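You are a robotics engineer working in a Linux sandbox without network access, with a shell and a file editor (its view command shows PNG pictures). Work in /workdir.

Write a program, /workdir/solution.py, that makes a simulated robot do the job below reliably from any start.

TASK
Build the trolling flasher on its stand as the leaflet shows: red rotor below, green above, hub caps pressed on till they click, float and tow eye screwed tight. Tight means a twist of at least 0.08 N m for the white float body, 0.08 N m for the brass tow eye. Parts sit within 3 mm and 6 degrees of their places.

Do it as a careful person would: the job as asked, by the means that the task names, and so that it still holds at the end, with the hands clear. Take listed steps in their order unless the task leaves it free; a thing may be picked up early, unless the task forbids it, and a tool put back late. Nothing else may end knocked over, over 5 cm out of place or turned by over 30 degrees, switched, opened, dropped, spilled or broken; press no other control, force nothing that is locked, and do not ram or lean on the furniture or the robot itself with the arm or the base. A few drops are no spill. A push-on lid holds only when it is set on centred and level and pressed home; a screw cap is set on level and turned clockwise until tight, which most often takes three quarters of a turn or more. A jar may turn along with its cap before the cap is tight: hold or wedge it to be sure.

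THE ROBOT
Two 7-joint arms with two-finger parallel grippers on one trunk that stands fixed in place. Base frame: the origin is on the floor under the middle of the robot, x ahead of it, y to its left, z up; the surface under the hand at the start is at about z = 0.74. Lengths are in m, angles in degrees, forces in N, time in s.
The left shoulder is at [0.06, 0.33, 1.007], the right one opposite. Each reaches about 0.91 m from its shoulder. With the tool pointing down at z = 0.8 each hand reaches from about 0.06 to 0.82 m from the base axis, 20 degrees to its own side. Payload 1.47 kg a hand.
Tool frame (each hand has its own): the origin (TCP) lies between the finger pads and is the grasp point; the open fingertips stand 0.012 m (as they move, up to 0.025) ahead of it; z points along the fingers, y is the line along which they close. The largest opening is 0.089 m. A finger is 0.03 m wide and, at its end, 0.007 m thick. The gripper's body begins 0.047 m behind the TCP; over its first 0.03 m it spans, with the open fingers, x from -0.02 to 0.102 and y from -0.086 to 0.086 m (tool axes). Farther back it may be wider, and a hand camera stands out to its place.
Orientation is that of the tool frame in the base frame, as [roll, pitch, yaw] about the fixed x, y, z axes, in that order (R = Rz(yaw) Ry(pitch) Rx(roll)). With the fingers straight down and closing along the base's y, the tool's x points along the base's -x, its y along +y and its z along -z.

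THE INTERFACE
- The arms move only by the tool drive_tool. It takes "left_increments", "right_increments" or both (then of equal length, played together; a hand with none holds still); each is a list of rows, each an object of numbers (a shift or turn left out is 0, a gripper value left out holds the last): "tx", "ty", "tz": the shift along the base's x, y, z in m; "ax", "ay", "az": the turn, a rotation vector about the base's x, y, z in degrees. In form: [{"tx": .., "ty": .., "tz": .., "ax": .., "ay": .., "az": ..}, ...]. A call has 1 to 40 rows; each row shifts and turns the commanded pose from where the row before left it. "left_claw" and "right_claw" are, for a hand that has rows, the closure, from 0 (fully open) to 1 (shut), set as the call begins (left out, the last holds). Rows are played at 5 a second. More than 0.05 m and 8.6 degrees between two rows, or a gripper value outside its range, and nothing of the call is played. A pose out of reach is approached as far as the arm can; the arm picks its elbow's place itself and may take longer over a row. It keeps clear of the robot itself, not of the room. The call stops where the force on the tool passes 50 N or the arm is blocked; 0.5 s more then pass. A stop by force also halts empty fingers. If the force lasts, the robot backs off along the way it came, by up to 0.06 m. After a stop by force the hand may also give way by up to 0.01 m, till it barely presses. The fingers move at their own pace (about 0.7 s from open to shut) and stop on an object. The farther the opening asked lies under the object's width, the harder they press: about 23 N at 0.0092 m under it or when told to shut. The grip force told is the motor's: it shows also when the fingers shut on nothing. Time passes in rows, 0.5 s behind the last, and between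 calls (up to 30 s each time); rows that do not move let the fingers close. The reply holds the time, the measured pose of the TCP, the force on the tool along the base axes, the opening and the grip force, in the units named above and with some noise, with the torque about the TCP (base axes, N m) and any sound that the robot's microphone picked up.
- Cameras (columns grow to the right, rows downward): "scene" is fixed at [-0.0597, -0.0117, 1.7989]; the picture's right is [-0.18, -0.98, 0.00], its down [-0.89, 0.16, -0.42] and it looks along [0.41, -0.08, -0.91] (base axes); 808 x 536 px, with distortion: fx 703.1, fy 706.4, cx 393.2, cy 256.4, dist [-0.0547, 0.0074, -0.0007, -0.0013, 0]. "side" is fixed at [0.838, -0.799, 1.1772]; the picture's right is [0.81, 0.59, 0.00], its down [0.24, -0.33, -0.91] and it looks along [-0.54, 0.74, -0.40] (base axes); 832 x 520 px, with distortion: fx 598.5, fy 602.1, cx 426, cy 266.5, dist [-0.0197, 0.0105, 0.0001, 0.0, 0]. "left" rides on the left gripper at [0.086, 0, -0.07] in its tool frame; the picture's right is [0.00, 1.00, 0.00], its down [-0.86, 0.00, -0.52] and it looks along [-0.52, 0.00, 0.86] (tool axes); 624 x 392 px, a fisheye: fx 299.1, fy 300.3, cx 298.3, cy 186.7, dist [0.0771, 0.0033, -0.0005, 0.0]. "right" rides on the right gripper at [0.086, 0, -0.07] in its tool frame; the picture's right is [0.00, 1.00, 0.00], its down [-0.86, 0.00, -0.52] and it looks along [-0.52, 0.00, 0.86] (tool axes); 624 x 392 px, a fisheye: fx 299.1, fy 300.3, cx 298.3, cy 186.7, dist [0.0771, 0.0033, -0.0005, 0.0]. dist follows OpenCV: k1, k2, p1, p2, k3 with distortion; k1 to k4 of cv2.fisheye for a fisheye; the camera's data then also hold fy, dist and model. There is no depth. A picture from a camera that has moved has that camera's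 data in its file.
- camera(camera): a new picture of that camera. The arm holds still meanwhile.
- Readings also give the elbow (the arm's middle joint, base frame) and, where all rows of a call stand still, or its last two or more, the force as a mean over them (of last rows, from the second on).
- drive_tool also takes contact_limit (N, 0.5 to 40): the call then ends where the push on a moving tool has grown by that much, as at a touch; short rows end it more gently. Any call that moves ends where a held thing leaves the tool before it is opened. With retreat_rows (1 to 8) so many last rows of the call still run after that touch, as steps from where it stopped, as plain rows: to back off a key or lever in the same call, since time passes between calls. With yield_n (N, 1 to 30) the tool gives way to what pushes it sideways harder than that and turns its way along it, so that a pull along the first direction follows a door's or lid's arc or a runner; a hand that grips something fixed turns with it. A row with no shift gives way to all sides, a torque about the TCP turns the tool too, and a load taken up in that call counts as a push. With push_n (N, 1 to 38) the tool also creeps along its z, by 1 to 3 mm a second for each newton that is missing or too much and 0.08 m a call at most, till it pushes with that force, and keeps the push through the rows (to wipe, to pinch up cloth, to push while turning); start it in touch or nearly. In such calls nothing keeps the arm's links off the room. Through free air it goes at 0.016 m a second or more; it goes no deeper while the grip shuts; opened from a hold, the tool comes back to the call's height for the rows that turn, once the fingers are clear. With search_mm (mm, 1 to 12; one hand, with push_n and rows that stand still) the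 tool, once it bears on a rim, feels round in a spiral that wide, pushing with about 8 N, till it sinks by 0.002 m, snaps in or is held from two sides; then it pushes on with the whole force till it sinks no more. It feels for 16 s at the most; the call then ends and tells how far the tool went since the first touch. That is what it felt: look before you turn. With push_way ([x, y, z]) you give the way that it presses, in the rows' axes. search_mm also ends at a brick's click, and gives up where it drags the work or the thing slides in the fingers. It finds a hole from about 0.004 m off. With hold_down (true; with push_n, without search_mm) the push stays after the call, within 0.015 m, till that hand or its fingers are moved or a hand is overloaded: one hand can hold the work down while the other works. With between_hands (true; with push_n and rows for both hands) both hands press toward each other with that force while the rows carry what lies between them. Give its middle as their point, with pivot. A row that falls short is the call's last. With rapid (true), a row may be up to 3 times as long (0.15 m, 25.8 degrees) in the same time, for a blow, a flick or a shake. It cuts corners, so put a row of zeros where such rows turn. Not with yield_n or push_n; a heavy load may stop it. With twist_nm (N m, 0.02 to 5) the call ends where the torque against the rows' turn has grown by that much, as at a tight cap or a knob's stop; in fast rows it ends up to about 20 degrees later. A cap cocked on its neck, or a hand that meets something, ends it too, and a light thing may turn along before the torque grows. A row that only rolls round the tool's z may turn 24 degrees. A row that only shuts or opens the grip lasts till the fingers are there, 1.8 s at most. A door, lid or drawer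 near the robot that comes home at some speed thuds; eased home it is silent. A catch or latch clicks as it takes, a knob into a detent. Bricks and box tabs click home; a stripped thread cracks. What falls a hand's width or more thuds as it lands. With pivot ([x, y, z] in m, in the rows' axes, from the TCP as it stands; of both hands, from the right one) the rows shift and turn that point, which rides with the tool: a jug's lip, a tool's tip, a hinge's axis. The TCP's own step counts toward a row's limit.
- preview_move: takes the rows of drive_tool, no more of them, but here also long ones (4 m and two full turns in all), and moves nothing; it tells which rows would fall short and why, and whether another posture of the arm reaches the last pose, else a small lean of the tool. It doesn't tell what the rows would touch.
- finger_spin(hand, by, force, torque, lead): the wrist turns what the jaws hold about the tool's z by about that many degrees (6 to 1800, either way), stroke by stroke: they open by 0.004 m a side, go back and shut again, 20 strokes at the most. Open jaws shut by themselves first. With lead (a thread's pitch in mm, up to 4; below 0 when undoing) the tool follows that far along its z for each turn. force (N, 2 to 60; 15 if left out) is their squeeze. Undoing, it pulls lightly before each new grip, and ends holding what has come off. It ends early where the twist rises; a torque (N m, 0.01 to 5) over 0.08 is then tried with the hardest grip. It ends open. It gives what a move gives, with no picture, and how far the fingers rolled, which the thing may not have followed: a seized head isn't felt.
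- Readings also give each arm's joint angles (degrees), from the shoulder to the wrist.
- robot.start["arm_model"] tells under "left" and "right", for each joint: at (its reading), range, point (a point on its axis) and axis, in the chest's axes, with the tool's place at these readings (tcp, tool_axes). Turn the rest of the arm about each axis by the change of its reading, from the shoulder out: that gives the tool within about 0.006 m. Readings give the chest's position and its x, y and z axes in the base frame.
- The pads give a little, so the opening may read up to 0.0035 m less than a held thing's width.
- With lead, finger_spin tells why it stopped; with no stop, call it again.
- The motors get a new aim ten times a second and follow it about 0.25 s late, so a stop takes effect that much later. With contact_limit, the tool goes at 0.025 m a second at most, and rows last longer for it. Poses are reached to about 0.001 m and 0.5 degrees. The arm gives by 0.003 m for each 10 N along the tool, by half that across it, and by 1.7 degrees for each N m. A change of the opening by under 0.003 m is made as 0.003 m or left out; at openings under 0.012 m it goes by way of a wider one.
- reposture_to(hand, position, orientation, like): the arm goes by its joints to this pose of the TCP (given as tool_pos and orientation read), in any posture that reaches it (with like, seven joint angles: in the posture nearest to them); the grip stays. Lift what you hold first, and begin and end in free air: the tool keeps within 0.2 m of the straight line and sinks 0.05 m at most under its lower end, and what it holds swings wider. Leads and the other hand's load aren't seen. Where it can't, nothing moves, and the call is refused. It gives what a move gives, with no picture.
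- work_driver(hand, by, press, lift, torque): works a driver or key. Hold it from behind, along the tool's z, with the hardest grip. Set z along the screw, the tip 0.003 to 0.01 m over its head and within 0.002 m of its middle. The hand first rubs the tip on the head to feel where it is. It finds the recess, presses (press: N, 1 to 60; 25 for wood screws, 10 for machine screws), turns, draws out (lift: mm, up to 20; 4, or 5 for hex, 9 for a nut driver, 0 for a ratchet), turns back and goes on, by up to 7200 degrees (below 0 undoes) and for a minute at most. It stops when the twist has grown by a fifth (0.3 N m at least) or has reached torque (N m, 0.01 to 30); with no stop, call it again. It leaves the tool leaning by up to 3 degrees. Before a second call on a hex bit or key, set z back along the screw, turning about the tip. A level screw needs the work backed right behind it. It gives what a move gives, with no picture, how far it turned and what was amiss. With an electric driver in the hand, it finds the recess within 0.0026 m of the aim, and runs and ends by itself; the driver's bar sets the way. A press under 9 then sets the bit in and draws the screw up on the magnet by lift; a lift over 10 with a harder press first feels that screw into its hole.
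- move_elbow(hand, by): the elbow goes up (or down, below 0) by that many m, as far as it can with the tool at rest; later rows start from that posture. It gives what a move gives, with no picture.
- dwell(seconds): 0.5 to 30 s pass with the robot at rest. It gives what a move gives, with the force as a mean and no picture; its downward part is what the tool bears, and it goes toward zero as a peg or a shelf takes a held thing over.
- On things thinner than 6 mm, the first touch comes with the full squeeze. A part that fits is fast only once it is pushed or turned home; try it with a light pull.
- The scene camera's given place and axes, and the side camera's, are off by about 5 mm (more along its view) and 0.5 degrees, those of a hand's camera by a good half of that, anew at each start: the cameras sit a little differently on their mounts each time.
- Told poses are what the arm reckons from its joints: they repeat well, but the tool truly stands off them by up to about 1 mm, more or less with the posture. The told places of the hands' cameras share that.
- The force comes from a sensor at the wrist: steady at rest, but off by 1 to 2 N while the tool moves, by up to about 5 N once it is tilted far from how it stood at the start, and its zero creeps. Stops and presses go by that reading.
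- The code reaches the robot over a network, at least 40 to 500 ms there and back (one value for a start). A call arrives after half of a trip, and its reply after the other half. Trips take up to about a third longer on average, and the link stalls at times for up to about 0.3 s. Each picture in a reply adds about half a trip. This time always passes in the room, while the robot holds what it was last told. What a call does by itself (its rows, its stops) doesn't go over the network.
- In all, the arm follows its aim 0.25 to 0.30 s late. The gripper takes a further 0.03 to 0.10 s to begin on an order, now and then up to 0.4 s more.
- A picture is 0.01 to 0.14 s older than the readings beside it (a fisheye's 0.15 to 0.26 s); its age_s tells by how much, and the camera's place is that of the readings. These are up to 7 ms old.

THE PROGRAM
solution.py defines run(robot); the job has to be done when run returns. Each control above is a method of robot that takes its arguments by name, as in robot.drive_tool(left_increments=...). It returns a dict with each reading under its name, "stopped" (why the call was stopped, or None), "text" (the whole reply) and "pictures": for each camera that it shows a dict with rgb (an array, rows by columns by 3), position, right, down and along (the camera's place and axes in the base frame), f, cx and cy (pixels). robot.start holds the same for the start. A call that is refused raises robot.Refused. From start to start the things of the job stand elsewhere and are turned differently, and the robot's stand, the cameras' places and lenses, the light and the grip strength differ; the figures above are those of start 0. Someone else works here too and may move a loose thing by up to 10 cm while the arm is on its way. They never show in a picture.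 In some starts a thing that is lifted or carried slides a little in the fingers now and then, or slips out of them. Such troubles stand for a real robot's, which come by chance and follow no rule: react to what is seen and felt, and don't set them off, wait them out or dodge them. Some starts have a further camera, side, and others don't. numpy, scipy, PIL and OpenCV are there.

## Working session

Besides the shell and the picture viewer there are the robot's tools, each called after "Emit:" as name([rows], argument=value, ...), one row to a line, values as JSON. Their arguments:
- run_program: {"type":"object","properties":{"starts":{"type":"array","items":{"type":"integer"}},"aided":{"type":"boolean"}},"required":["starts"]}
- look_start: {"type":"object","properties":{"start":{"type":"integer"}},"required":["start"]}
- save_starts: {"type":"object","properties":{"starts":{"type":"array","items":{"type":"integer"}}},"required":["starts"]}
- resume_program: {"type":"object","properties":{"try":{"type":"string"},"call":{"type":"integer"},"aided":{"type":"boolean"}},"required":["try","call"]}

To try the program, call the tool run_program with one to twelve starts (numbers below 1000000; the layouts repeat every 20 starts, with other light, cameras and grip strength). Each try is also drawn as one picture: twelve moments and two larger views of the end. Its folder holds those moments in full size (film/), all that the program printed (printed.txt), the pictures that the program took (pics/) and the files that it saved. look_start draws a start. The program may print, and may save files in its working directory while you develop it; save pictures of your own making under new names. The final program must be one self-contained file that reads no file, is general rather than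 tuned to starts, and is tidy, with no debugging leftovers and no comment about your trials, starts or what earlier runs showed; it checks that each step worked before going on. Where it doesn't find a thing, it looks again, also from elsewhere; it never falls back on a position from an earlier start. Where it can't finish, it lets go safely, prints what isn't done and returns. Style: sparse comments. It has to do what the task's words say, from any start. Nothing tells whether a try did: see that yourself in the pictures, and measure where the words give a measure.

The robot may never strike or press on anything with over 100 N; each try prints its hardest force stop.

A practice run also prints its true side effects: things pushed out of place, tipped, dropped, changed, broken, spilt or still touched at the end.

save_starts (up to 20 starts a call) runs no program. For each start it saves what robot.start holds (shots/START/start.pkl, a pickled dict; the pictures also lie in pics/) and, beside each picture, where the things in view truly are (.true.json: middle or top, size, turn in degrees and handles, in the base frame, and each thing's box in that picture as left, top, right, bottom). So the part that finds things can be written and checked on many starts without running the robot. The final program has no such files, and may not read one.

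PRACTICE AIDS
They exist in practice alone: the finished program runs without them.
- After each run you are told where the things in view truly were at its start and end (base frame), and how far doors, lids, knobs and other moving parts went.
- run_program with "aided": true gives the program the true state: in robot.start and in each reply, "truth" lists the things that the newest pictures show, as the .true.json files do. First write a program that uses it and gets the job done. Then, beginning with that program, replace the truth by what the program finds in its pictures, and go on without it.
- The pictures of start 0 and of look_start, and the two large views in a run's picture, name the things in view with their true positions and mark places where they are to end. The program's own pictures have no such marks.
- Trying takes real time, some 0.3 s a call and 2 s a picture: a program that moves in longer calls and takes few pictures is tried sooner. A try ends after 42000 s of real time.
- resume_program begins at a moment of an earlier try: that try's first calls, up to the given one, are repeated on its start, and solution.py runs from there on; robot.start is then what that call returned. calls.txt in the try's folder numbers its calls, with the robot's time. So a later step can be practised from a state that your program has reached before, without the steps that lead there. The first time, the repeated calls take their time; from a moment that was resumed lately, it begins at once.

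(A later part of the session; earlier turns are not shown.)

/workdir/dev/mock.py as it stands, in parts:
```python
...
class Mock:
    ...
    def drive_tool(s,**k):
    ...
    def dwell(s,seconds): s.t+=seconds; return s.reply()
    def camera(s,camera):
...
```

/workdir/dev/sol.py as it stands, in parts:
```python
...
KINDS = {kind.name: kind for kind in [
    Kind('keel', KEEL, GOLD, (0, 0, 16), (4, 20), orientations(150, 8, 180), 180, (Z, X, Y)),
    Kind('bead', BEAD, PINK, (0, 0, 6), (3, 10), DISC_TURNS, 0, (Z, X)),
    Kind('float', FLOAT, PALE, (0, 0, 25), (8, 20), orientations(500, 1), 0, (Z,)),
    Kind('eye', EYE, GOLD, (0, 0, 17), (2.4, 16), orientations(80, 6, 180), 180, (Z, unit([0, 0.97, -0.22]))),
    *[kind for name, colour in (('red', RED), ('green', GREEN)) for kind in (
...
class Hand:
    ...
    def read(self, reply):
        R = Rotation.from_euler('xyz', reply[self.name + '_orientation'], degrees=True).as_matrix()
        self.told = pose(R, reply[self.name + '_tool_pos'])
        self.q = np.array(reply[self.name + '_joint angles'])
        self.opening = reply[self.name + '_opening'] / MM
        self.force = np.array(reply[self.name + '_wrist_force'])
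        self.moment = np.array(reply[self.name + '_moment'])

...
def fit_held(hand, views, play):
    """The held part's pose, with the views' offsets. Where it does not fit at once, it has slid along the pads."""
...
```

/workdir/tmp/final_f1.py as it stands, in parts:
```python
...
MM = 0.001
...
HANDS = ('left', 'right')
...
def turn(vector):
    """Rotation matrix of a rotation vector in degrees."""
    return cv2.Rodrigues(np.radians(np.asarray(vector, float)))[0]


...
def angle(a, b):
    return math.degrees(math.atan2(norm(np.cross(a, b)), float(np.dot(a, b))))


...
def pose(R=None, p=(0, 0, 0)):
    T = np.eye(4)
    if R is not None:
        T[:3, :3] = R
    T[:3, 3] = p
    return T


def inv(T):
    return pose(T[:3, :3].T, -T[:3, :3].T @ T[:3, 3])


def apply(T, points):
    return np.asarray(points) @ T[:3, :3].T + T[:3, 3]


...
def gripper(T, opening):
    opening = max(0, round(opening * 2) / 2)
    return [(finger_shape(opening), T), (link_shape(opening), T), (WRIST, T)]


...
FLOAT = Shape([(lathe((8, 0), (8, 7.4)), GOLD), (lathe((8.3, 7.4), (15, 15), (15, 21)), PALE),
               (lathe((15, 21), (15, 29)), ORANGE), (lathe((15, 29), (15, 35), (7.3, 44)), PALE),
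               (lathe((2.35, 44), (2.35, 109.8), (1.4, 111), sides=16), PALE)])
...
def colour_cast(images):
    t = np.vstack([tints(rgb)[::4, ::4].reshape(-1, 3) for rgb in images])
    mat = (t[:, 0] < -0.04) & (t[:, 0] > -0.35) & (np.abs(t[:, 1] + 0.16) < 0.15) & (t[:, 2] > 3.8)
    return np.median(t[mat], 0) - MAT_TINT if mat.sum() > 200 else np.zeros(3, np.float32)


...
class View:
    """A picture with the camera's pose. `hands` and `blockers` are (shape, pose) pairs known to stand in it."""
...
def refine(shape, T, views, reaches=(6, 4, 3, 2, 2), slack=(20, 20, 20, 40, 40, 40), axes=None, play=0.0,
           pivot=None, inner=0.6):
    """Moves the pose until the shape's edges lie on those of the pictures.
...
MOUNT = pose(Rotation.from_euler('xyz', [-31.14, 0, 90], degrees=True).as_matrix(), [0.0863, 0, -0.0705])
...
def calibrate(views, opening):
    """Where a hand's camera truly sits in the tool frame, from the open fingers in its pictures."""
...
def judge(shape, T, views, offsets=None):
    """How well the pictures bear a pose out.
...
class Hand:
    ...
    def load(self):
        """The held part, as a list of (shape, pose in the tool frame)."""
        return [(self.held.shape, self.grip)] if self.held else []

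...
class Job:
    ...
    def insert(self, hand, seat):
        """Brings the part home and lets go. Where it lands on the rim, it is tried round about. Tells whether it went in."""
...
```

View /workdir/runs/031_start150/film.png

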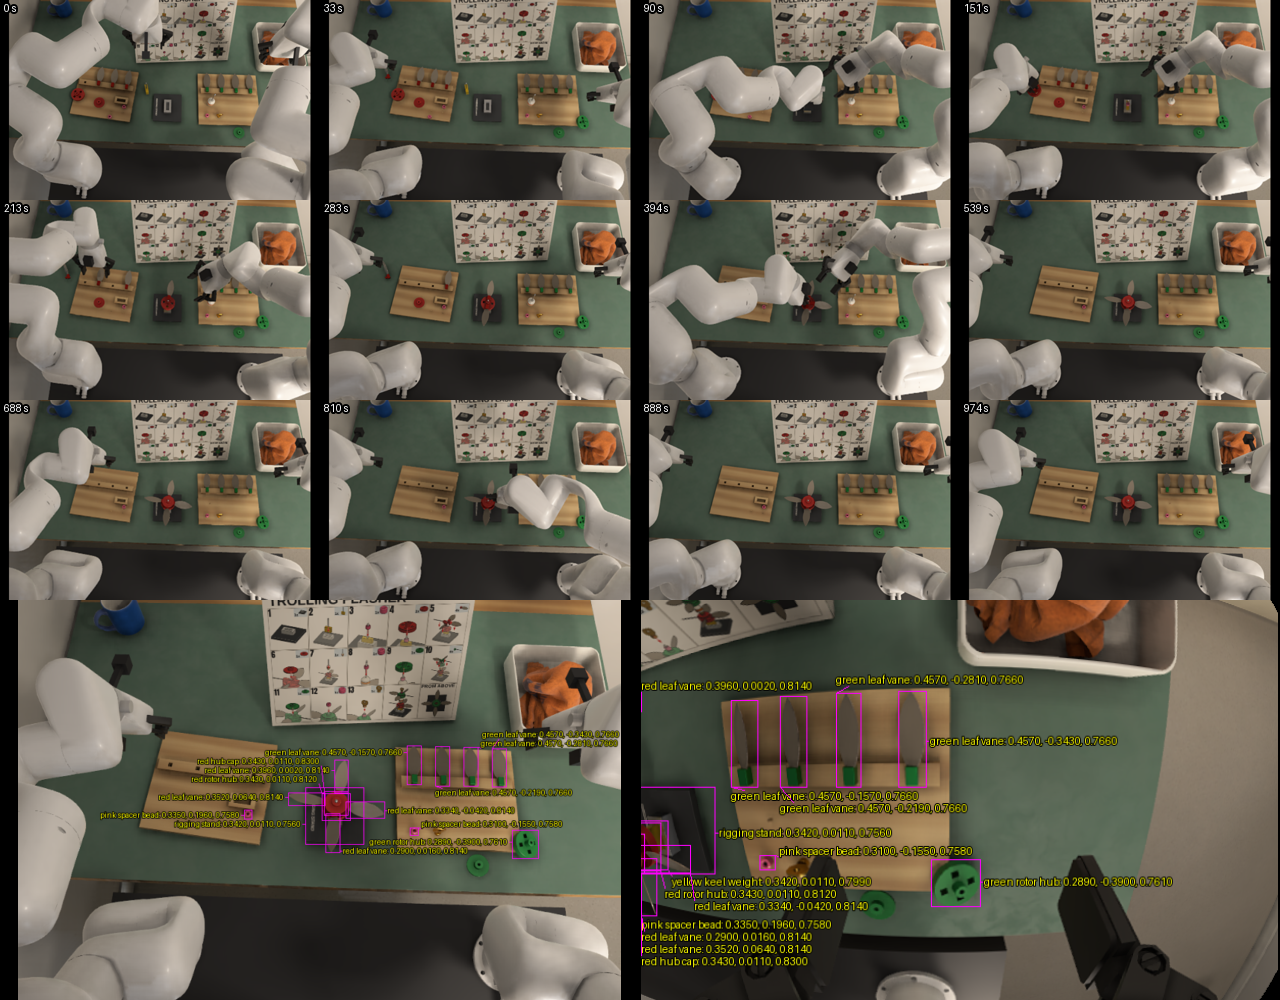

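```bash
cd /workdir; python - <<'EOF'
import cv2,numpy as np
d='runs/031_start150/pics/'
ims=[cv2.imread(d+n+'.png') for n in ('328_right','339_right','340_left','356_left')]
cv2.imwrite('tmp/m.jpg',np.vstack([np.hstack(ims[:2]),np.hstack(ims[2:])]),[cv2.IMWRITE_JPEG_QUALITY,93])
EOF
cat src/k_tower.py; grep -h -B3 -A0 "pulled" runs/029*/notes.txt runs/021*/notes.txt runs/019*/notes.txt| grep -E "before descent|\] down|pulled" | cut -c1-120 | head -70
```

```text
# --------------------------------------------------------------- the tower

# The leaflet's order, with the height (mm) of each part's seat above the table.
STEPS = [('keel', 16), ('bead', 48), ('red hub', 60), *[('red vane', 72)] * 4, ('red cap', 84.5), ('float', 96.7),
         ('bead', 140.7), ('green hub', 152.7), *[('green vane', 164.7)] * 4, ('green cap', 177.2), ('bead', 187.6),
         ('eye', 201.2)]
SCREWED = ('float', 'eye')
KEEL_ROD = Shape([(vertices / MM, colour) for vertices, colour in KEEL.solids[1:]])


def bodies_of(things):
    return [(thing.shape, thing.T) for thing in things]


class Tower:
    """What has been built on the stand so far."""

    def __init__(self, room):
        self.room, self.parts = room, []

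    @property
    def wanted(self):
        return KINDS[STEPS[len(self.parts)][0]]

    @property
    def complete(self):
        return len(self.parts) == len(STEPS)

    def needs(self, kind):
        return sum(name == kind.name for name, _ in STEPS[len(self.parts):])

    def last(self, *sorts):
        return next((part for part in reversed(self.parts) if part.kind.sort in sorts), None)

    def seats(self):
        """The poses in which the next part is at home."""
        if self.wanted.sort != 'vane':
            seat = shifted(self.room.stand, Z * STEPS[len(self.parts)][1] * MM)
            step = self.wanted.spin if self.wanted.sort in ('keel', 'hub') else 15
            return np.array([seat @ pose(turn(Z * a)) for a in range(0, 360, step)])
        holes = [T @ pose(None, [HOLE_RADIUS, 0, 0.012]) for T in twins(self.last('hub').kind, self.last('hub').T)]
        return np.array([T for T in holes if all(gap(T, part.T)[0] > 0.005 for part in self.parts)])

    def top(self):
        """The height at which the next part begins to go in."""
        if self.wanted.sort in ('keel', 'vane'):
            return self.seats()[0, 2, 3] + (0.016 if self.wanted.sort == 'keel' else 0.01)
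        shaft = self.last('keel', 'float')
        return apply(shaft.T, shaft.shape.vertices)[:, 2].max()

    def entry(self):
        return self.top() - self.seats()[0, 2, 3]

    def touches(self, point):
        return any(part.shape.distance(apply(inv(part.T), point[None]))[0] < 3 * MM for part in self.parts)

    def spins(self):
        """The angles by which the top rotor may have spun unseen: the likelier ones, then the others."""
        if not any(part.kind.sort == 'hub' for part in self.head()):
            return []
        blades = [part.T[:3, 0] for part in self.head() if part.kind.sort == 'vane']
        period = 360 if norm(sum(blades)) > 0.5 else 180 if len(blades) == 2 else 90
        return [(-36, -24, -12, 12, 24, 36), range(48, period - 47, 12)][:1 + (period > 90)]

    def head(self):
        """The topmost parts that turn as one."""
        base = self.last('float') or self.last('hub') or self.last('keel')
        return self.parts[self.parts.index(base):] if base else []

    def landmark(self, F):
        """The shape, in the frame F, by which the next seat is found, and the bodies that only stand in the way."""
        head = self.head()
        if not head:
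            return joined([(STAND, inv(F) @ self.room.stand)]), self.room.trays
        bodies = bodies_of(head) + [(KEEL_ROD, self.parts[0].T)] * (head[0].kind.sort == 'hub')
        rest = [part for part in self.parts[1:] if part not in head]
        return joined([(shape, inv(F) @ T) for shape, T in bodies]), bodies_of(rest) + [(STAND, self.room.stand)]

    def move(self, D):
        for part in self.parts:
            part.T = D @ part.T
        self.room.stand = D @ self.room.stand

    def follow(self, D):
        """Takes over how a sighting found the top of the tower shifted, and its rotor spun."""
        centre = np.r_[self.room.stand[:2, 3], self.parts[-1].T[2, 3] if self.parts else TABLE]
        for part in self.head() if self.spins() else ():
            part.T = turned(part.T, turn(Z * heading(D[:3, 0])), centre)
        self.move(pose(None, (apply(D, centre) - centre) * [1, 1, 0]))


def sits(kind, T, seat):
    """Whether a part in this pose is at home on the seat, or on the thread that leads there."""
    if kind.sort == 'bead' and T[2, 2] < 0:
        T = twins(kind, T)[-1]
    x, y, z = apply(inv(seat), T[:3, 3])
    if kind.sort in SCREWED:
        return max(abs(z), math.hypot(x, y)) < 5 * MM
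    askew = gap(T, seat)[1] if kind.sort in ('keel', 'vane') else angle(T[:3, 2], seat[:3, 2])
    return abs(z) < 2.5 * MM and math.hypot(x, y) < 3.5 * MM and (askew < 6 or kind.sort == 'bead')

[278 t469 c61] before descent [-1.27 0.22 10.56] entry 6.3 lean 0.22 -0.3
[279 t471 c61] down [-1.43 0.56 4.66] [-0.4 0.7 -2.3]
[282 t478 c61] pulled 90.0 -2.4
[588 t1040 c100] before descent [-0.2 -0.1 10.15] entry 6.5 lean 1.34 0.4
[589 t1043 c100] down [0.4 0.2 4.25] [-0.8 -0.5 0.7]
[592 t1050 c100] pulled 90.0 -4.1
[292 t539 c67] before descent [ 0.01 0.23 10.51] entry 6.3 lean 1.51 -1.2
[293 t542 c67] down [ 1.26 -0.02 3.3 ] [ 0.2 0.3 -0.8]
[296 t549 c67] pulled 90.0 -2.6
[603 t1171 c115] before descent [ 0.1 0.13 11.21] entry 6.5 lean 2.01 -0.2
[604 t1173 c115] down [ 0.06 -0.46 3.91] [ 0.3 -0.3 0.5]
[607 t1180 c115] pulled 90.0 -3.7
[247 t363 c58] before descent [-0.85 -0.42 10.94] entry 6.3 lean 0.94 -0.4
[248 t365 c58] down [0.36 0.04 3.83] [ 0.5 -0.3 0.6]
[251 t372 c58] pulled 90.0 -2.3
[733 t1151 c163] before descent [ 0.11 -0.52 11.2 ] entry 6.5 lean 0.51 -0.7
[734 t1153 c163] down [ 0.76 -0.66 5.09] [ 0.3 -0.9 -0.2]
[737 t1159 c163] pulled 90.0 -3.6
[269 t438 c60] before descent [-0.52 -0.24 10.73] entry 6.3 lean 0.45 -1.0
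[270 t441 c60] down [ 0.88 -0.39 3.33] [ 0.4 0.4 -0.3]
[273 t447 c60] pulled 90.0 -2.2
[665 t1161 c139] before descent [-0.11 0.45 10.82] entry 6.5 lean 0.54 0.4
[666 t1164 c139] down [-0.22 0.67 3.72] [ 0.7 -0.1 0.7]
[669 t1170 c139] pulled 90.0 -4.1
[254 t393 c63] before descent [-0.54 0.51 10.44] entry 6.3 lean 0.0 -0.2
[255 t395 c63] down [-0.61 0.82 3.14] [-0.1 0.1 0.3]
[258 t402 c63] pulled 90.0 -2.6
[638 t1047 c135] before descent [-0.26 0.52 10.19] entry 6.5 lean 1.48 -0.5
[639 t1050 c135] down [-0.38 -0.08 4.29] [-0.4 0.1 0.2]
[642 t1056 c135] pulled 90.0 -3.6
[364 t569 c100] before descent [-0.41 -1.1 10.83] entry 6.3 lean 1.17 0.0
[365 t571 c100] down [-0.55 -1.22 5.64] [ 0. 0.2 -0.3]
[368 t577 c100] pulled 90.0 -2.8
[720 t1180 c153] before descent [-0.54 0.21 10.48] entry 6.5 lean 0.61 -0.2
[721 t1182 c153] down [-0.69 -0.29 4.38] [ 0.6 -0.4 0.6]
[724 t1188 c153] pulled 90.0 -3.6
[292 t423 c64] before descent [ 0.89 -0.25 10.27] entry 6.3 lean 1.46 -0.2
[293 t425 c64] down [1.36 0.09 5.57] [-0.3 -0.2 0.3]
[296 t431 c64] pulled 90.0 -2.6
[644 t1003 c121] before descent [-0.16 -0.34 10.29] entry 6.5 lean 3.61 -0.1
[645 t1006 c121] down [0.64 0.13 4.2 ] [ 0. -0.8 0.6]
[648 t1012 c121] pulled 90.0 -3.7
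[255 t393 c62] before descent [-0.46 0.5 10.13] entry 6.3 lean 0.85 -0.3
[256 t395 c62] down [0.08 0.29 3.63] [-0.2 0. 0.6]
[259 t402 c62] pulled 90.0 -2.3
[633 t1023 c130] before descent [-0.17 -0.28 10.65] entry 6.5 lean 1.65 0.2
[634 t1025 c130] down [0.11 0.72 3.85] [-0.4 0.7 0.9]
[637 t1032 c130] pulled 90.0 -3.9
[265 t399 c67] before descent [0.08 0.2 9.84] entry 6.3 lean 0.86 0.0
[266 t401 c67] down [-0.42 0.32 3.24] [0.7 0.5 0.7]
[269 t407 c67] pulled 90.0 -2.4
[558 t889 c121] before descent [ 0. 0.34 11.06] entry 6.5 lean 1.79 0.5
[559 t891 c121] down [-0.44 0.81 3.35] [0.2 0. 1.1]
[562 t898 c121] pulled 90.0 -3.5
[328 t530 c90] before descent [-0.52 0.02 10.56] entry 6.3 lean 0.61 -0.2
[329 t532 c90] down [-0.05 -0.14 3.26] [ 0.5 -0.4 0.5]
[332 t539 c90] pulled 90.0 -2.4
[672 t1134 c148] before descent [-0.35 -0.09 10.6 ] entry 6.5 lean 1.3 0.0
[673 t1136 c148] down [-0.47 0.32 3.69] [0.6 0.7 0.7]
[676 t1143 c149] pulled 90.0 -3.8
[287 t448 c72] before descent [-0.61 -0.11 10.49] entry 6.3 lean 1.4 0.4
[288 t450 c72] down [-1.38 -0.39 3.39] [-0.6 -0.7 0.8]
[291 t457 c72] pulled 90.0 -2.7
[626 t1020 c133] before descent [ 0.06 -0.62 10.24] entry 6.5 lean 1.12 1.0
[627 t1022 c133] down [-0.64 -0.18 4.04] [-0.3 -1.2 1.3]
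[630 t1028 c133] pulled 90.0 -3.5
[320 t527 c76] before descent [ 0.37 -0.03 10.06] entry 6.3 lean 0.81 -0.4
[321 t530 c76] down [-0.38 -0.03 3.26] [-1.3 -0.6 0.4]
[324 t536 c76] pulled 90.0 -2.5
[271 t490 c49] before descent [-0.55 0.11 10.67] entry 6.3 lean 2.67 -0.1
```

View /workdir/tmp/m.jpg

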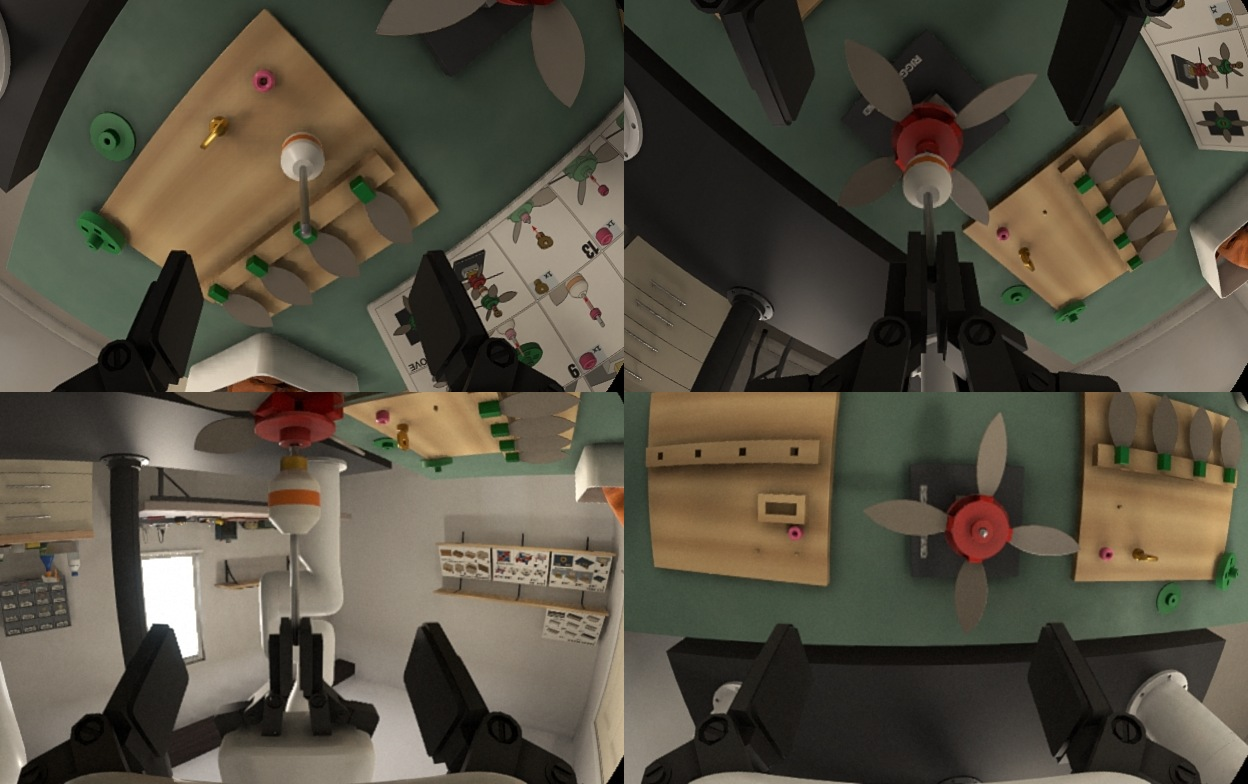

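```bash
cd /workdir; cat > tmp/probe1.py <<'EOF'
import numpy as np
def run(robot):
    def tell(tag, r):
        print(tag, round(r['time'],1), np.round(r['right_tool_pos'],4), np.round(r['right_orientation'],1), 'F', r['right_wrist_force'], 'M', r['right_moment'], 'o', r['right_opening'], r['right_grasp_force'], (r.get('stopped') or '')[:60], r.get('heard',''))
    def pics():
        robot.camera(camera='left'); robot.camera(camera='right')
    tell('start', robot.start); pics()
    tell('dwell', robot.dwell(seconds=1.5))
    tell('down', robot.drive_tool(right_increments=[{'tz':-0.0055}]))
    tell('rest', robot.drive_tool(right_increments=[{}]*3)); pics()
    tell('open', robot.drive_tool(right_increments=[{}], right_claw=1-15/88.9)); pics()
    tell('dwell', robot.dwell(seconds=1.5))
    tell('back', robot.drive_tool(right_increments=[{'az':22.5}]*8+[{}]*3, rapid=True)); pics()
EOF
cp tmp/probe1.py solution.py; sed -n '303,314p' runs/031_start150/calls.txt
```

```text
303 480.7 s drive_tool
304 482.5 s drive_tool
305 483.8 s drive_tool
306 487.0 s drive_tool
307 489.2 s drive_tool
308 490.1 s drive_tool
309 491.3 s drive_tool
310 494.3 s drive_tool
311 495.5 s drive_tool
312 496.6 s drive_tool
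313 497.8 s drive_tool
314 500.4 s reposture_to
```

Emit:
resume_program(try="031_start150", call=306)

```text
start 150: the program ran to its end; ended at 501 s after 14 calls; force stops 0; side effects: none; picture: runs/032_start150/film.png
truly, at the start (base frame, m): rigging stand middle [0.342, 0.011, 0.756], turned 180.0 degrees; yellow keel weight middle [0.419, 0.103, 0.783], turned 12.0 degrees; pink spacer bead middle [0.29, 0.252, 0.758], turned -171.0 degrees; pink spacer bead middle [0.336, 0.195, 0.758], turned -163.0 degrees; pink spacer bead middle [0.31, -0.155, 0.758], turned -90.0 degrees; red rotor hub middle [0.385, 0.399, 0.764], turned 43.0 degrees; red leaf vane middle [0.503, 0.477, 0.753], turned 26.0 degrees; red leaf vane middle [0.471, 0.309, 0.766], turned -6.0 degrees; red leaf vane middle [0.465, 0.247, 0.766], turned -6.0 degrees; red leaf vane middle [0.458, 0.185, 0.766], turned -6.0 degrees; green rotor hub middle [0.289, -0.39, 0.761], turned -77.0 degrees; green leaf vane middle [0.457, -0.157, 0.766], turned 0.0 degrees; green leaf vane middle [0.457, -0.219, 0.766], turned 0.0 degrees; green leaf vane middle [0.457, -0.281, 0.766], turned 0.0 degrees; green leaf vane middle [0.457, -0.343, 0.766], turned 0.0 degrees; red hub cap middle [0.353, 0.304, 0.757], turned -96.0 degrees
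truly, at the end (base frame, m): rigging stand middle [0.342, 0.011, 0.756], turned 180.0 degrees; yellow keel weight middle [0.342, 0.011, 0.799], turned 0.0 degrees; pink spacer bead middle [0.343, 0.011, 0.794], turned -159.0 degrees; pink spacer bead middle [0.335, 0.196, 0.758], turned -163.0 degrees; pink spacer bead middle [0.31, -0.155, 0.758], turned -90.0 degrees; red rotor hub middle [0.343, 0.011, 0.812], turned -9.0 degrees; red leaf vane middle [0.334, -0.041, 0.814], turned -99.0 degrees; red leaf vane middle [0.29, 0.017, 0.814], turned 175.0 degrees; red leaf vane middle [0.396, 0.003, 0.814], turned -9.0 degrees; red leaf vane middle [0.352, 0.064, 0.814], turned 80.0 degrees; green rotor hub middle [0.289, -0.39, 0.761], turned -77.0 degrees; green leaf vane middle [0.457, -0.157, 0.766], turned 0.0 degrees; green leaf vane middle [0.457, -0.219, 0.766], turned 0.0 degrees; green leaf vane middle [0.457, -0.281, 0.766], turned 0.0 degrees; green leaf vane middle [0.457, -0.343, 0.766], turned 0.0 degrees; red hub cap middle [0.343, 0.011, 0.83], turned -2.0 degrees
start 487.0 [0.3385 0.0145 0.9664] [180.   -3.4 -44.9] F [-0.1, -0.1, -0.5] M [0.01, -0.01, -0.01] o 0.005 20.9  
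dwell 489.9 [0.3385 0.0145 0.9663] [180.   -3.4 -44.9] F [0.3, 0.0, -0.5] M [-0.01, 0.05, -0.01] o 0.005 20.6  
down 490.9 [0.3391 0.0154 0.9635] [-179.9   -3.4  -44.9] F [-0.4, -0.5, 4.6] M [-0.03, 0.02, -0.01] o 0.005 20.5  
rest 492.3 [0.3391 0.0155 0.9635] [-179.9   -3.4  -44.9] F [-0.3, -0.5, 4.6] M [-0.02, 0.01, -0.01] o 0.005 20.4  
open 494.6 [0.3392 0.0154 0.9635] [180.   -3.4 -44.9] F [0.1, -0.3, 0.2] M [0.04, 0.02, -0.01] o 0.0149 0.0  
dwell 497.5 [0.3392 0.0154 0.9635] [180.   -3.4 -44.9] F [0.2, 0.1, 0.1] M [-0.01, 0.04, -0.02] o 0.0149 0.1  
back 500.4 [0.3387 0.0151 0.9606] [179.9  -3.4 134.8] F [0.2, -0.2, -0.1] M [0.02, 0.04, 0.0] o 0.0149 0.0
```

```bash
cd /workdir; cp tmp/final_f1.py solution.py; ls runs | tail -1; ls runs/$(ls runs | tail -1)/pics | grep png
```

```text
032_start150
346_left.png
347_right.png
352_left.png
353_right.png
355_left.png
356_right.png
359_left.png
360_right.png
```

```bash
cd /workdir; python - <<'EOF'
import cv2,numpy as np
d='runs/032_start150/pics/'
a=[cv2.resize(cv2.imread(d+n+'_left.png')[0:280,200:400],None,fx=1.7,fy=1.7,interpolation=cv2.INTER_CUBIC) for n in ('346','352','355','359')]
b=[cv2.resize(cv2.imread(d+n+'_right.png')[60:340,200:400],None,fx=1.7,fy=1.7,interpolation=cv2.INTER_CUBIC) for n in ('347','353','356','360')]
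cv2.imwrite('tmp/m.jpg',np.vstack([np.hstack(a),np.hstack(b)]),[cv2.IMWRITE_JPEG_QUALITY,93])
EOF
```

```text
(no output)
```

View /workdir/tmp/m.jpg

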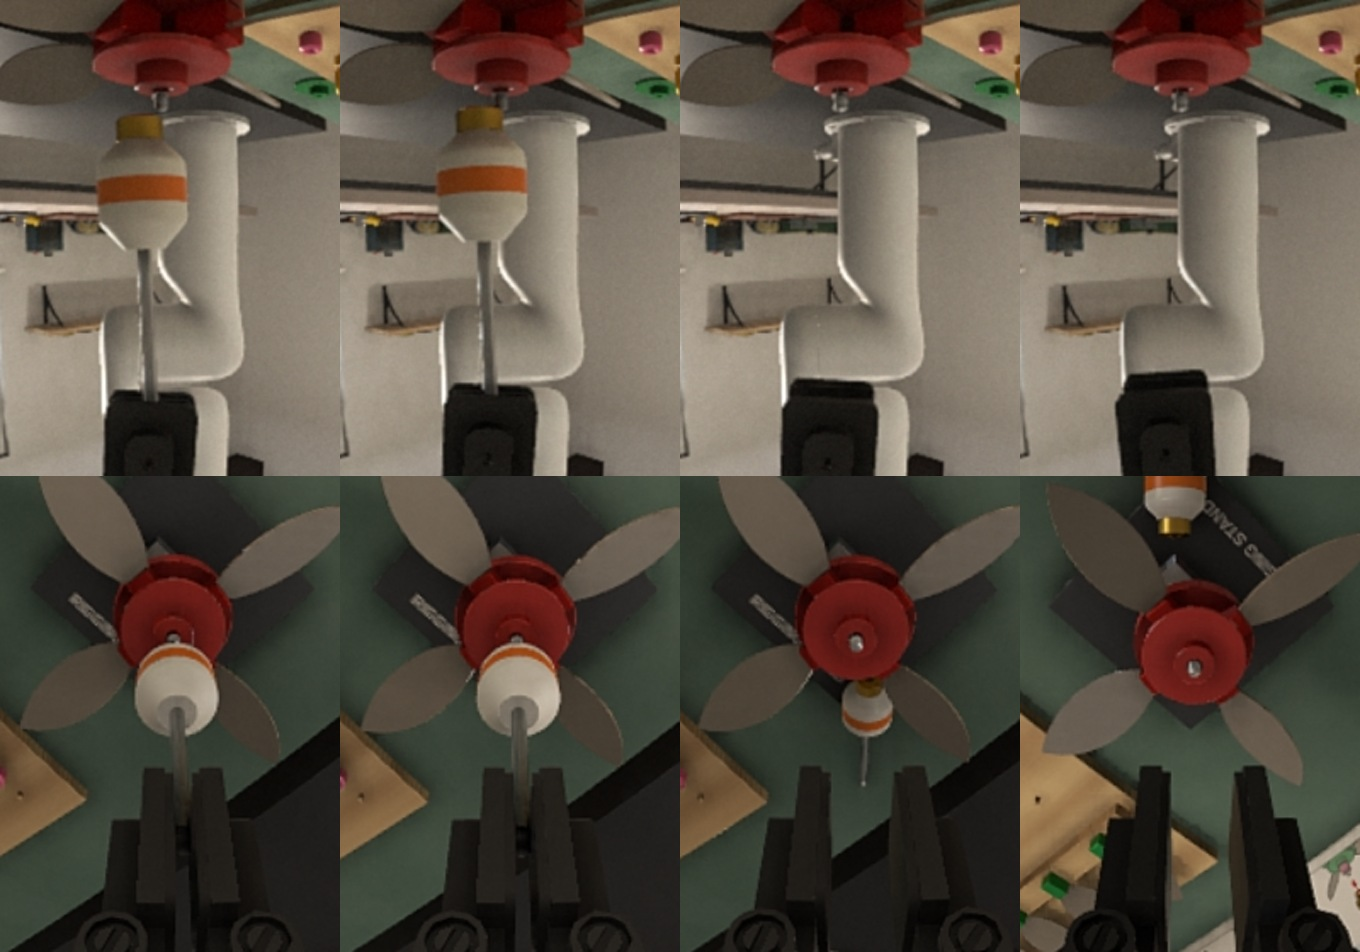

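```bash
cd /workdir; export OMP_NUM_THREADS=1; cmp solution.py tmp/final_f1.py && echo restored; python - <<'EOF'
import glob,re
P=[]
for f in sorted(glob.glob('runs/0[12]*/notes.txt')):
    step=''
    for l in open(f):
        if '========' in l: step=l.split()[6]
        if 'pulled' in l and step in('float','eye'):
            w=l.split(); P.append((step,float(w[-1]),float(w[-2]),f[5:17]))
for s in('float','eye'):
    v=sorted(p[1] for p in P if p[0]==s); print(s,len(v),v)
print([p for p in P if p[1]>-1.8])
EOF
cat dev/util.py | head -40; cat > tmp/p1.py <<'EOF'
import sys; sys.path.insert(0,'/workdir/dev')
from util import *
import json
def V(run,n):
    j=json.load(open(f'/workdir/runs/{run}/pics/{n}.json')); j['rgb']=cv2.imread(f'/workdir/runs/{run}/pics/{n}.png')[...,::-1].copy(); v=View(j); v.tool=v.T@inv(MOUNT); return v
import glob
mount={}
for h in HANDS:
    F=sorted(glob.glob(f'/workdir/runs/031_start150/pics/*_{h}.png'))[2:8]
    vs=[V('031_start150',f.split('/')[-1][:-4]) for f in F]; mount[h]=calibrate(vs,88.9+0.8); 
cast=colour_cast([v.rgb for v in vs])
for run,a,b in(('031_start150','339_right','340_left'),('032_start150','347_right','346_left'),('032_start150','353_right','352_left')):
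    vs=[V(run,a),V(run,b)]
    for v,h in zip(vs,('right','left')): v.T=v.tool@mount[h]; v.cast=cast; v.hands=gripper(vs[0].tool,5.8)[:2]+gripper(vs[1].tool,89.7)[:2]
    tool=vs[0].tool; best=[]
    for x in(-8,-4,0,4,8):
      for z in(110,116,122,128):
        T=tool@pose(turn(Y*x*0.5))@pose(turn(X*180),Z*z*MM)
        T,o=refine(FLOAT,T,vs,(8,4,3,2,2),(5,5,5,8,8,8),play=0.5); best.append((judge(FLOAT,T,vs,o),T,o))
    best.sort(key=lambda b:-b[0][0])
    print(a,'tool',tool[:3,3].round(4),'lean',round(angle(tool[:3,2],-Z),2),'left eye in tool',(apply(inv(tool),vs[1].eye)/MM).round())
    for j,T,o in best[:1]+best[6:7]+best[-1:]:
        G=inv(tool)@T; print('   ',np.round(j[:3],2),'bottom',(T[:3,3]/MM).round(1),'in tool',(G[:3,3]/MM).round(1),'axis',G[:3,2].round(3),(o/MM).round(1).tolist())
EOF
python tmp/p1.py
```

```text
restored
float 47 [-3.1, -3.0, -3.0, -2.9, -2.9, -2.8, -2.8, -2.8, -2.8, -2.8, -2.8, -2.7, -2.7, -2.7, -2.7, -2.7, -2.7, -2.7, -2.6, -2.6, -2.6, -2.6, -2.6, -2.6, -2.6, -2.5, -2.5, -2.5, -2.5, -2.5, -2.5, -2.5, -2.4, -2.4, -2.4, -2.4, -2.4, -2.3, -2.3, -2.3, -2.3, -2.2, -2.2, -2.2, -0.2, 0.1, 0.2]
eye 50 [-4.2, -4.2, -4.1, -4.1, -4.1, -4.1, -4.0, -4.0, -4.0, -3.9, -3.9, -3.9, -3.9, -3.9, -3.9, -3.9, -3.9, -3.8, -3.8, -3.7, -3.7, -3.7, -3.7, -3.7, -3.7, -3.7, -3.7, -3.6, -3.6, -3.6, -3.6, -3.6, -3.6, -3.6, -3.5, -3.5, -3.5, -3.5, -3.5, -3.4, -3.4, -0.4, -0.3, -0.1, 0.0, 0.0, 0.2, 0.2, 0.4, 0.4]
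[('eye', -0.3, 90.0, '013_start5/n'), ('eye', -0.4, 90.0, '013_start5/n'), ('eye', 0.0, 90.0, '014_start108'), ('eye', 0.0, 90.0, '014_start108'), ('eye', -0.1, 90.0, '014_start108'), ('eye', 0.2, 90.0, '014_start108'), ('float', 0.1, 90.0, '015_start100'), ('float', -0.2, 90.0, '015_start104'), ('eye', 0.4, 90.0, '015_start104'), ('eye', 0.2, 90.0, '015_start104'), ('eye', 0.4, 90.0, '015_start104'), ('float', 0.2, 90.0, '017_start112')]
import sys,glob,json,pickle,time; sys.path.insert(0,'/workdir/dev')
from sol import *
np.set_printoptions(precision=3,suppress=True,linewidth=170)
def loadpic(f):
    d=json.load(open(f[:-3]+'json')); d['rgb']=cv2.imread(f)[...,::-1].copy(); return d
def load(f):
    c=View(loadpic(f)); c.name=f.split('/')[-1][:-4]; c.T0=c.T.copy(); return c
def crop(c,T,half=0.04,n=300,items=(),gamma=0.75,up=None,label=None):
    T=np.asarray(T,float); a=unit(T-c.eye); up=Z if abs(a[2])<0.97 else -c.T[:3,1]; r=unit(np.cross(a,up)); d=np.cross(a,r)
    g=np.linspace(-half,half,n); A,B=np.meshgrid(g,g)
    uv=c.project(T+A.reshape(-1,1)*r+B.reshape(-1,1)*d).reshape(n,n,2).astype(np.float32)
    im=cv2.remap(c.rgb,uv[...,0],uv[...,1],cv2.INTER_CUBIC); im=(255*(im/255.)**gamma).astype(np.uint8)
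    for shape,S in items:
        o=Outline(c,shape,S); P=apply(S,o.points)-c.eye; P=P*(norm(T-c.eye)/(P@a))[:,None]+c.eye-T
        for p,ou in zip(P,o.outer):
            x,y=(p@r+half)/(2*half)*(n-1),(p@d+half)/(2*half)*(n-1)
            cv2.circle(im,(int(x*16),int(y*16)),12,(0,255,255) if ou else (255,0,255),-1,cv2.LINE_AA,4)
    cv2.putText(im,label or getattr(c,'name',''),(2,12),0,0.4,(255,255,0))
    return im
def ortho(c,O,u,v,xr,yr,ppm=8,gamma=0.75):
    """picture on the plane O + x u + y v (mm ranges), with a 5 mm grid of dots"""
    xs=np.arange(xr[0],xr[1],1/ppm); ys=np.arange(yr[1],yr[0],-1/ppm); A,B=np.meshgrid(xs,ys)
    uv=c.project(O+MM*(A[...,None]*u+B[...,None]*v)).astype(np.float32)
    im=cv2.remap(c.rgb,uv[...,0],uv[...,1],cv2.INTER_CUBIC); im=(255*(im/255.)**gamma).astype(np.uint8)
    for x in range(int(np.ceil(xr[0]/5))*5,xr[1],5):
        for y in range(int(np.ceil(yr[0]/5))*5,yr[1],5):
            cv2.circle(im,(int((x-xr[0])*ppm),int((yr[1]-y)*ppm)),2 if x==0 or y==0 else 1,(0,255,255) if x%10==0 and y%10==0 else (0,0,255),-1)
    return im
def save(f,rows):
    w=max(sum(i.shape[1] for i in r) for r in rows); out=[]
    for r in rows:
        h=max(i.shape[0] for i in r)
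        x=np.hstack([np.pad(i,((0,h-i.shape[0]),(0,0),(0,0))) for i in r]); out.append(np.pad(x,((0,0),(0,w-x.shape[1]),(0,0))))
    cv2.imwrite(f,np.vstack(out)[...,::-1])
def readlog(run):
    out=[]
    with open(run+'/log.pkl','rb') as f:
        while True:
            try: out.append(pickle.load(f))
            except EOFError: break
339_right tool [0.342 0.011 0.964] lean 0.12 left eye in tool [173.   0.  75.]
    [759.61   0.85   0.66] bottom [338.2   8.4 843.8] in tool [ -5.1  -1.  120.5] axis [ 0.061  0.007 -0.998] [[0.1, -0.0, 0.3], [-0.1, 0.0, -0.3]]
    [741.76   0.84   0.65] bottom [338.2   8.4 843.9] in tool [ -5.1  -0.9 120.4] axis [ 0.063  0.004 -0.998] [[0.1, -0.1, 0.3], [-0.1, 0.1, -0.3]]
    [-181.22    0.42    0.33] bottom [341.4  12.2 834.6] in tool [ -0.1  -1.4 129.7] axis [-0.044  0.013 -0.999] [[0.0, -0.1, 0.0], [-0.1, 0.1, -0.0]]
347_right tool [0.338 0.014 0.966] lean 3.39 left eye in tool [   1. -174.   77.]
    [791.3    0.89   0.67] bottom [337.   16.  846.3] in tool [ -9.1  -0.4 119.7] axis [ 0.079  0.002 -0.997] [[0.3, -0.3, -0.0], [-0.3, 0.3, 0.0]]
    [343.95   0.77   0.37] bottom [341.6  12.3 846.9] in tool [ -3.2  -1.  119.5] axis [ 0.001  0.017 -1.   ] [[-0.7, 0.7, 0.4], [0.6, -0.6, -0.4]]
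    [-284.32    0.43    0.22] bottom [343.9   1.1 838.3] in tool [  5.8   5.3 128.6] axis [-0.068 -0.015 -0.998] [[0.5, -0.4, -0.3], [-0.5, 0.4, 0.2]]
353_right tool [0.339 0.015 0.964] lean 3.45 left eye in tool [   1. -172.   75.]
    [822.73   0.9    0.68] bottom [337.3  16.2 843.6] in tool [ -9.3   0.4 119.7] axis [ 0.08  -0.007 -0.997] [[0.3, -0.4, -0.0], [-0.3, 0.5, 0.0]]
    [386.53   0.79   0.39] bottom [341.9  12.  844.2] in tool [ -3.1   0.2 119.5] axis [-0.001  0.002 -1.   ] [[-0.8, 0.7, 0.5], [0.8, -0.7, -0.5]]
    [-257.93    0.45    0.22] bottom [350.7   4.8 836.6] in tool [  7.8  -0.9 127.8] axis [-0.089  0.012 -0.996] [[0.0, -0.0, -0.0], [-0.0, 0.0, 0.0]]
```

```bash
cd /workdir; export OMP_NUM_THREADS=1; cat > tmp/p2.py <<'EOF'
exec(open('/workdir/tmp/p1.py').read().split('for run,a,b')[0])
import types, sol
sol.note=lambda *a: print('   note',*[np.round(x,2) if isinstance(x,(float,np.ndarray)) else x for x in a])
vs=[V('031_start150','339_right'),V('031_start150','340_left')]
for v,h in zip(vs,('right','left')): v.T=v.tool@mount[h]; v.cast=cast; v.hands=gripper(vs[0].tool,5.8)[:2]+gripper(vs[1].tool,89.7)[:2]
tool=vs[0].tool
for z in (99,103,107,111,115):
    hand=types.SimpleNamespace(held=KINDS['float'],T=tool,grip=pose(turn(X*180),Z*z*MM),name='right',opening=5,width=5)
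    try:
        T,o=sol.fit_held(hand,vs,0.25); G=inv(tool)@T; print(z,'->',(G[:3,3]/MM).round(1),G[:3,2].round(3),np.round(judge(FLOAT,T,vs,o)[:3],2))
    except Setback as e: print(z,e)
EOF
python tmp/p2.py; grep -h "\] grip" runs/029*/notes.txt runs/021*/notes.txt runs/019*/notes.txt runs/018*/notes.txt runs/017*/notes.txt | sed 's/[][]/ /g' | awk '{d=sqrt($6^2+$7^2+$8^2); a=sqrt($9^2+$10^2+$11^2); if(d>3||a>6||$13<0.85||$14<0.5) print $5,$6,$7,$8,"|",$9,$10,$11,"|",$13,$14,$16}' | head -70
```

```text
   note slid? (np.float64(-28.244991947303784), np.float64(0.5131370567121825), np.float64(0.35372829992855764)) (np.float64(104.0904693663901), np.float64(0.5132462520150073), np.float64(0.482818155712899)) (0.013790212996330096, 3.538163362147306)
   note grip right [ 3.28 -0.4  13.82] [ 0.25 -3.53 -0.  ] judge 0.51 0.48 opening 5
99 -> [ -1.7  -0.8 112.7] [ 0.062  0.004 -0.998] [103.66   0.51   0.48]
   note slid? (np.float64(-35.8678123141161), np.float64(0.5001417803262362), np.float64(0.36400065855525)) (np.float64(102.51343478285682), np.float64(0.5149555531873299), np.float64(0.4789519557375911)) (0.009565528972555937, 4.74564283952024)
   note grip right [ 5.02 -0.41  9.62] [ 0.16 -4.74 -0.  ] judge 0.51 0.48 opening 5
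103 -> [ -2.   -0.7 112.3] [ 0.083  0.003 -0.997] [101.87   0.51   0.48]
   note slid? (np.float64(1.0218905683705515), np.float64(0.5038107175333075), np.float64(0.395649320455838)) (np.float64(758.9764583895733), np.float64(0.8489961417839178), np.float64(0.6659019993174985)) (0.014747861992231187, 3.4940668205007923)
   note grip right [ 0.1  -0.34 13.9 ] [ 0.42 -3.47 -0.  ] judge 0.85 0.67 opening 5
107 -> [ -5.3  -1.  120.7] [ 0.061  0.007 -0.998] [759.39   0.85   0.67]
   note slid? (np.float64(104.09046936638988), np.float64(0.5132462520150072), np.float64(0.482818155712899)) (np.float64(761.4838682533691), np.float64(0.8510620131855167), np.float64(0.6656400574775913)) (0.011017951980639802, 3.948596337838479)
   note grip right [ 1.04 -0.31  9.81] [ 0.42 -3.93 -0.  ] judge 0.85 0.67 opening 5
111 -> [ -5.3  -1.  120.6] [ 0.068  0.007 -0.998] [760.91   0.85   0.66]
   note slid? (np.float64(101.9302225966807), np.float64(0.5122847001700844), np.float64(0.48164332311589936)) (np.float64(760.6154614340397), np.float64(0.8509893458102735), np.float64(0.6650382168726756)) (0.007802510874065797, 3.9380765447262913)
   note grip right [ 1.28 -0.28  5.83] [ 0.43 -3.91  0.  ] judge 0.85 0.67 opening 5
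115 -> [ -5.3  -1.  120.6] [ 0.068  0.008 -0.998] [761.33   0.85   0.66]
left 2.84 0.13 -2.65 | -1.14 0.3 -0.09 | 0.91 0.71 1.2
right -0.06 0.02 0.23 | 0.18 -0.29 0. | 0.82 0.74 4.8
right -0.45 0.2 -0.75 | -0.22 -1.28 0.44 | 0.7 0.64 4.0
left 0.86 0.09 -0.71 | -0. 0.6 0.04 | 0.77 0.66 4.8
right 1.28 0.29 -0.4 | 0.1 1.08 0.52 | 0.82 0.61 26.0
left 0.95 0.42 0.72 | -0.06 -1.98 -1.16 | 0.74 0.63 4.0
right -0.03 -0.27 4.51 | -0.14 -0.7 -0. | 0.86 0.72 4.8
left 0.61 -0.35 1.83 | 0.13 0.62 0.54 | 0.6 0.64 3.9
right 0.1 0.35 0.5 | -0. -0.3 0.16 | 0.72 0.66 4.7
left -1.04 -0.09 0.11 | -0.14 -1.74 0.45 | 0.72 0.65 14.0
right -0.49 -0.14 1.34 | -0.36 -0.56 0.71 | 0.78 0.61 3.9
right -0.13 -0.31 -0.49 | -0.04 0.09 0. | 0.82 0.69 5.0
right -0.12 -0.01 -0.22 | 0.06 7.64 -0. | 0.95 0.58 14.9
left 0.02 -0.27 0.86 | -1.01 -0.82 1.01 | 0.75 0.68 4.0
left -0.51 0.03 0.62 | 0.12 -0.62 -0.05 | 0.79 0.79 12.0
right -0.2 -0.45 -0.71 | 0.05 -0.22 0.17 | 0.84 0.68 4.7
right -0.65 0.12 -1.46 | 0.03 -0.34 -0.71 | 0.81 0.64 1.3
right -0.23 -0.15 2.93 | -1.46 1.32 0.76 | 0.86 0.42 12.7
left 0.22 0.52 -1.59 | -0.18 -0.48 -0.71 | 0.75 0.76 3.9
right 0.95 0.18 0.54 | 0. 0.09 0. | 0.81 0.67 4.8
left 0.46 -0.03 -0.95 | -0.09 -0.87 0. | 0.83 0.66 4.8
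right -1.31 -0.15 1.66 | 0.19 -0.91 0.11 | 0.81 0.68 1.3
right 0.4 -0.08 -2.57 | -2.18 -0.63 0.77 | 0.81 0.69 12.0
left -2.24 0.54 -1.48 | 0.89 3.73 -0.25 | 0.72 0.71 4.0
left 1.22 0.27 -2.73 | -1.62 0.12 0.4 | 0.92 0.64 12.0
right 1.17 -0.31 -1.14 | 0.06 -0.85 0. | 0.83 0.68 4.8
right 1.14 0.14 -3.46 | -0.16 1.44 0.38 | 0.94 0.6 12.0
left -0.83 0.37 -0.37 | 0.37 -1.42 0.54 | 0.73 0.72 3.9
left 1.33 -0.01 -2.69 | -0.32 -2.6 0.5 | 0.97 0.67 11.9
right 0.16 -0.36 0.85 | -0.22 -0.58 -0. | 0.82 0.69 4.9
left 1.71 0.14 -2.21 | 0.19 -8.32 -0.05 | 0.97 0.64 14.8
right 0.51 -0.28 -1.21 | -1.07 -1.31 1.9 | 0.68 0.62 4.1
left -1.49 0.11 1.09 | 0.18 0.89 0.13 | 0.78 0.79 12.2
right 0.94 -0.37 -0.49 | -0.05 -0.77 -0. | 0.82 0.78 4.8
left -1.05 0.28 3.81 | 0.17 1.67 0.36 | 0.96 0.73 12.0
right 0.54 -0.05 -0.26 | -0.57 -0.46 0.09 | 0.81 0.6 14.0
left -2.25 0.19 1.39 | -0.64 0.96 -0.12 | 0.78 0.65 4.0
left 0.27 0.11 -0.94 | 0.24 0.53 -0.62 | 0.84 0.69 12.0
right 0.13 0.01 -1.36 | 1.09 -0.18 -0.29 | 0.82 0.64 12.0
right -0.91 0.04 -0.09 | 0.14 0.35 -0.54 | 0.81 0.62 29.6
left 0.75 -0.03 0.01 | 0.06 -1.29 -0. | 0.83 0.67 4.8
right 2.07 0.07 -2.54 | 0.38 0.09 -0.1 | 0.99 0.56 14.8
right 0.19 0. -0.38 | 0.02 -1.3 -0. | 0.66 0.57 17.2
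left -0.4 0.33 -0.7 | 0.24 0.97 -0.01 | 0.75 0.71 4.0
left 0.05 0.04 3.93 | 0.21 -0.48 -0.12 | 0.87 0.7 12.0
left 1.23 0.3 -0.19 | -0.89 -0.44 -1.72 | 0.83 0.71 56.5
right 0.26 -0.16 0.24 | -0.01 0.55 0.45 | 0.75 0.71 12.0
right -0.15 0.32 -0.26 | 0.1 -0.68 0.37 | 0.8 0.67 29.6
right 1.98 -0.04 -2.33 | 0.31 0.28 0.18 | 0.95 0.77 12.0
right -0.26 0.09 1.31 | -0. 0.17 0.08 | 0.7 0.7 4.8
right -1.19 -0.14 1.16 | 0.28 -0.84 0.27 | 0.83 0.71 1.3
right -0.88 0.03 0.21 | 0.6 -0.17 -0.44 | 0.76 0.68 14.0
left -2.29 0.45 1.76 | -0.5 -0.23 -0.95 | 0.71 0.66 4.1
left -1.74 0.13 0.05 | -0.25 -3.05 -0.09 | 0.72 0.67 12.1
right -0.19 0.11 0.97 | 0.13 1.1 0.39 | 0.83 0.71 12.1
left 0.25 -0.42 -0.08 | -0.25 -0.65 0. | 0.8 0.72 4.9
right 0.15 -0.14 -0.94 | -0.07 -1.33 0. | 0.75 0.57 16.7
right -0.3 -0.18 1.4 | 0.73 -0.53 0.45 | 0.82 0.66 14.0
left -0.39 -0.1 4.43 | 0.54 -3.45 0.09 | 0.76 0.72 4.0
right -0.94 -0.08 2.3 | 0.11 -0.63 -0.31 | 0.8 0.42 11.9
left -0.52 0.35 0.33 | 0.41 0.68 -0. | 0.83 0.75 4.9
right -0.14 -0.06 1.25 | -0.21 -0.84 -0.02 | 0.84 0.69 14.0
left -0.82 -0.29 0.93 | -0.65 -0.45 -0.17 | 0.77 0.77 3.8
left -0.15 -0.08 0.27 | 0.14 -0.38 0.07 | 0.82 0.74 56.9
left -0.6 0.18 0.78 | 0. 1.19 1.09 | 0.82 0.7 29.5
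right 0.49 0.02 -0.12 | 0.29 -0.9 0. | 0.82 0.66 4.8
right -0.77 -0.33 1.99 | 0.19 0.33 -0.29 | 0.83 0.74 1.2
right 0.64 -0.08 -0.21 | -0.73 0.38 0. | 0.82 0.67 17.5
right 0.73 0.11 -0.7 | 0.89 -0.3 -1.29 | 0.78 0.7 4.1
right 1.08 -0.17 -2.34 | 0.17 0.26 -0.03 | 0.8 0.58 12.0
```

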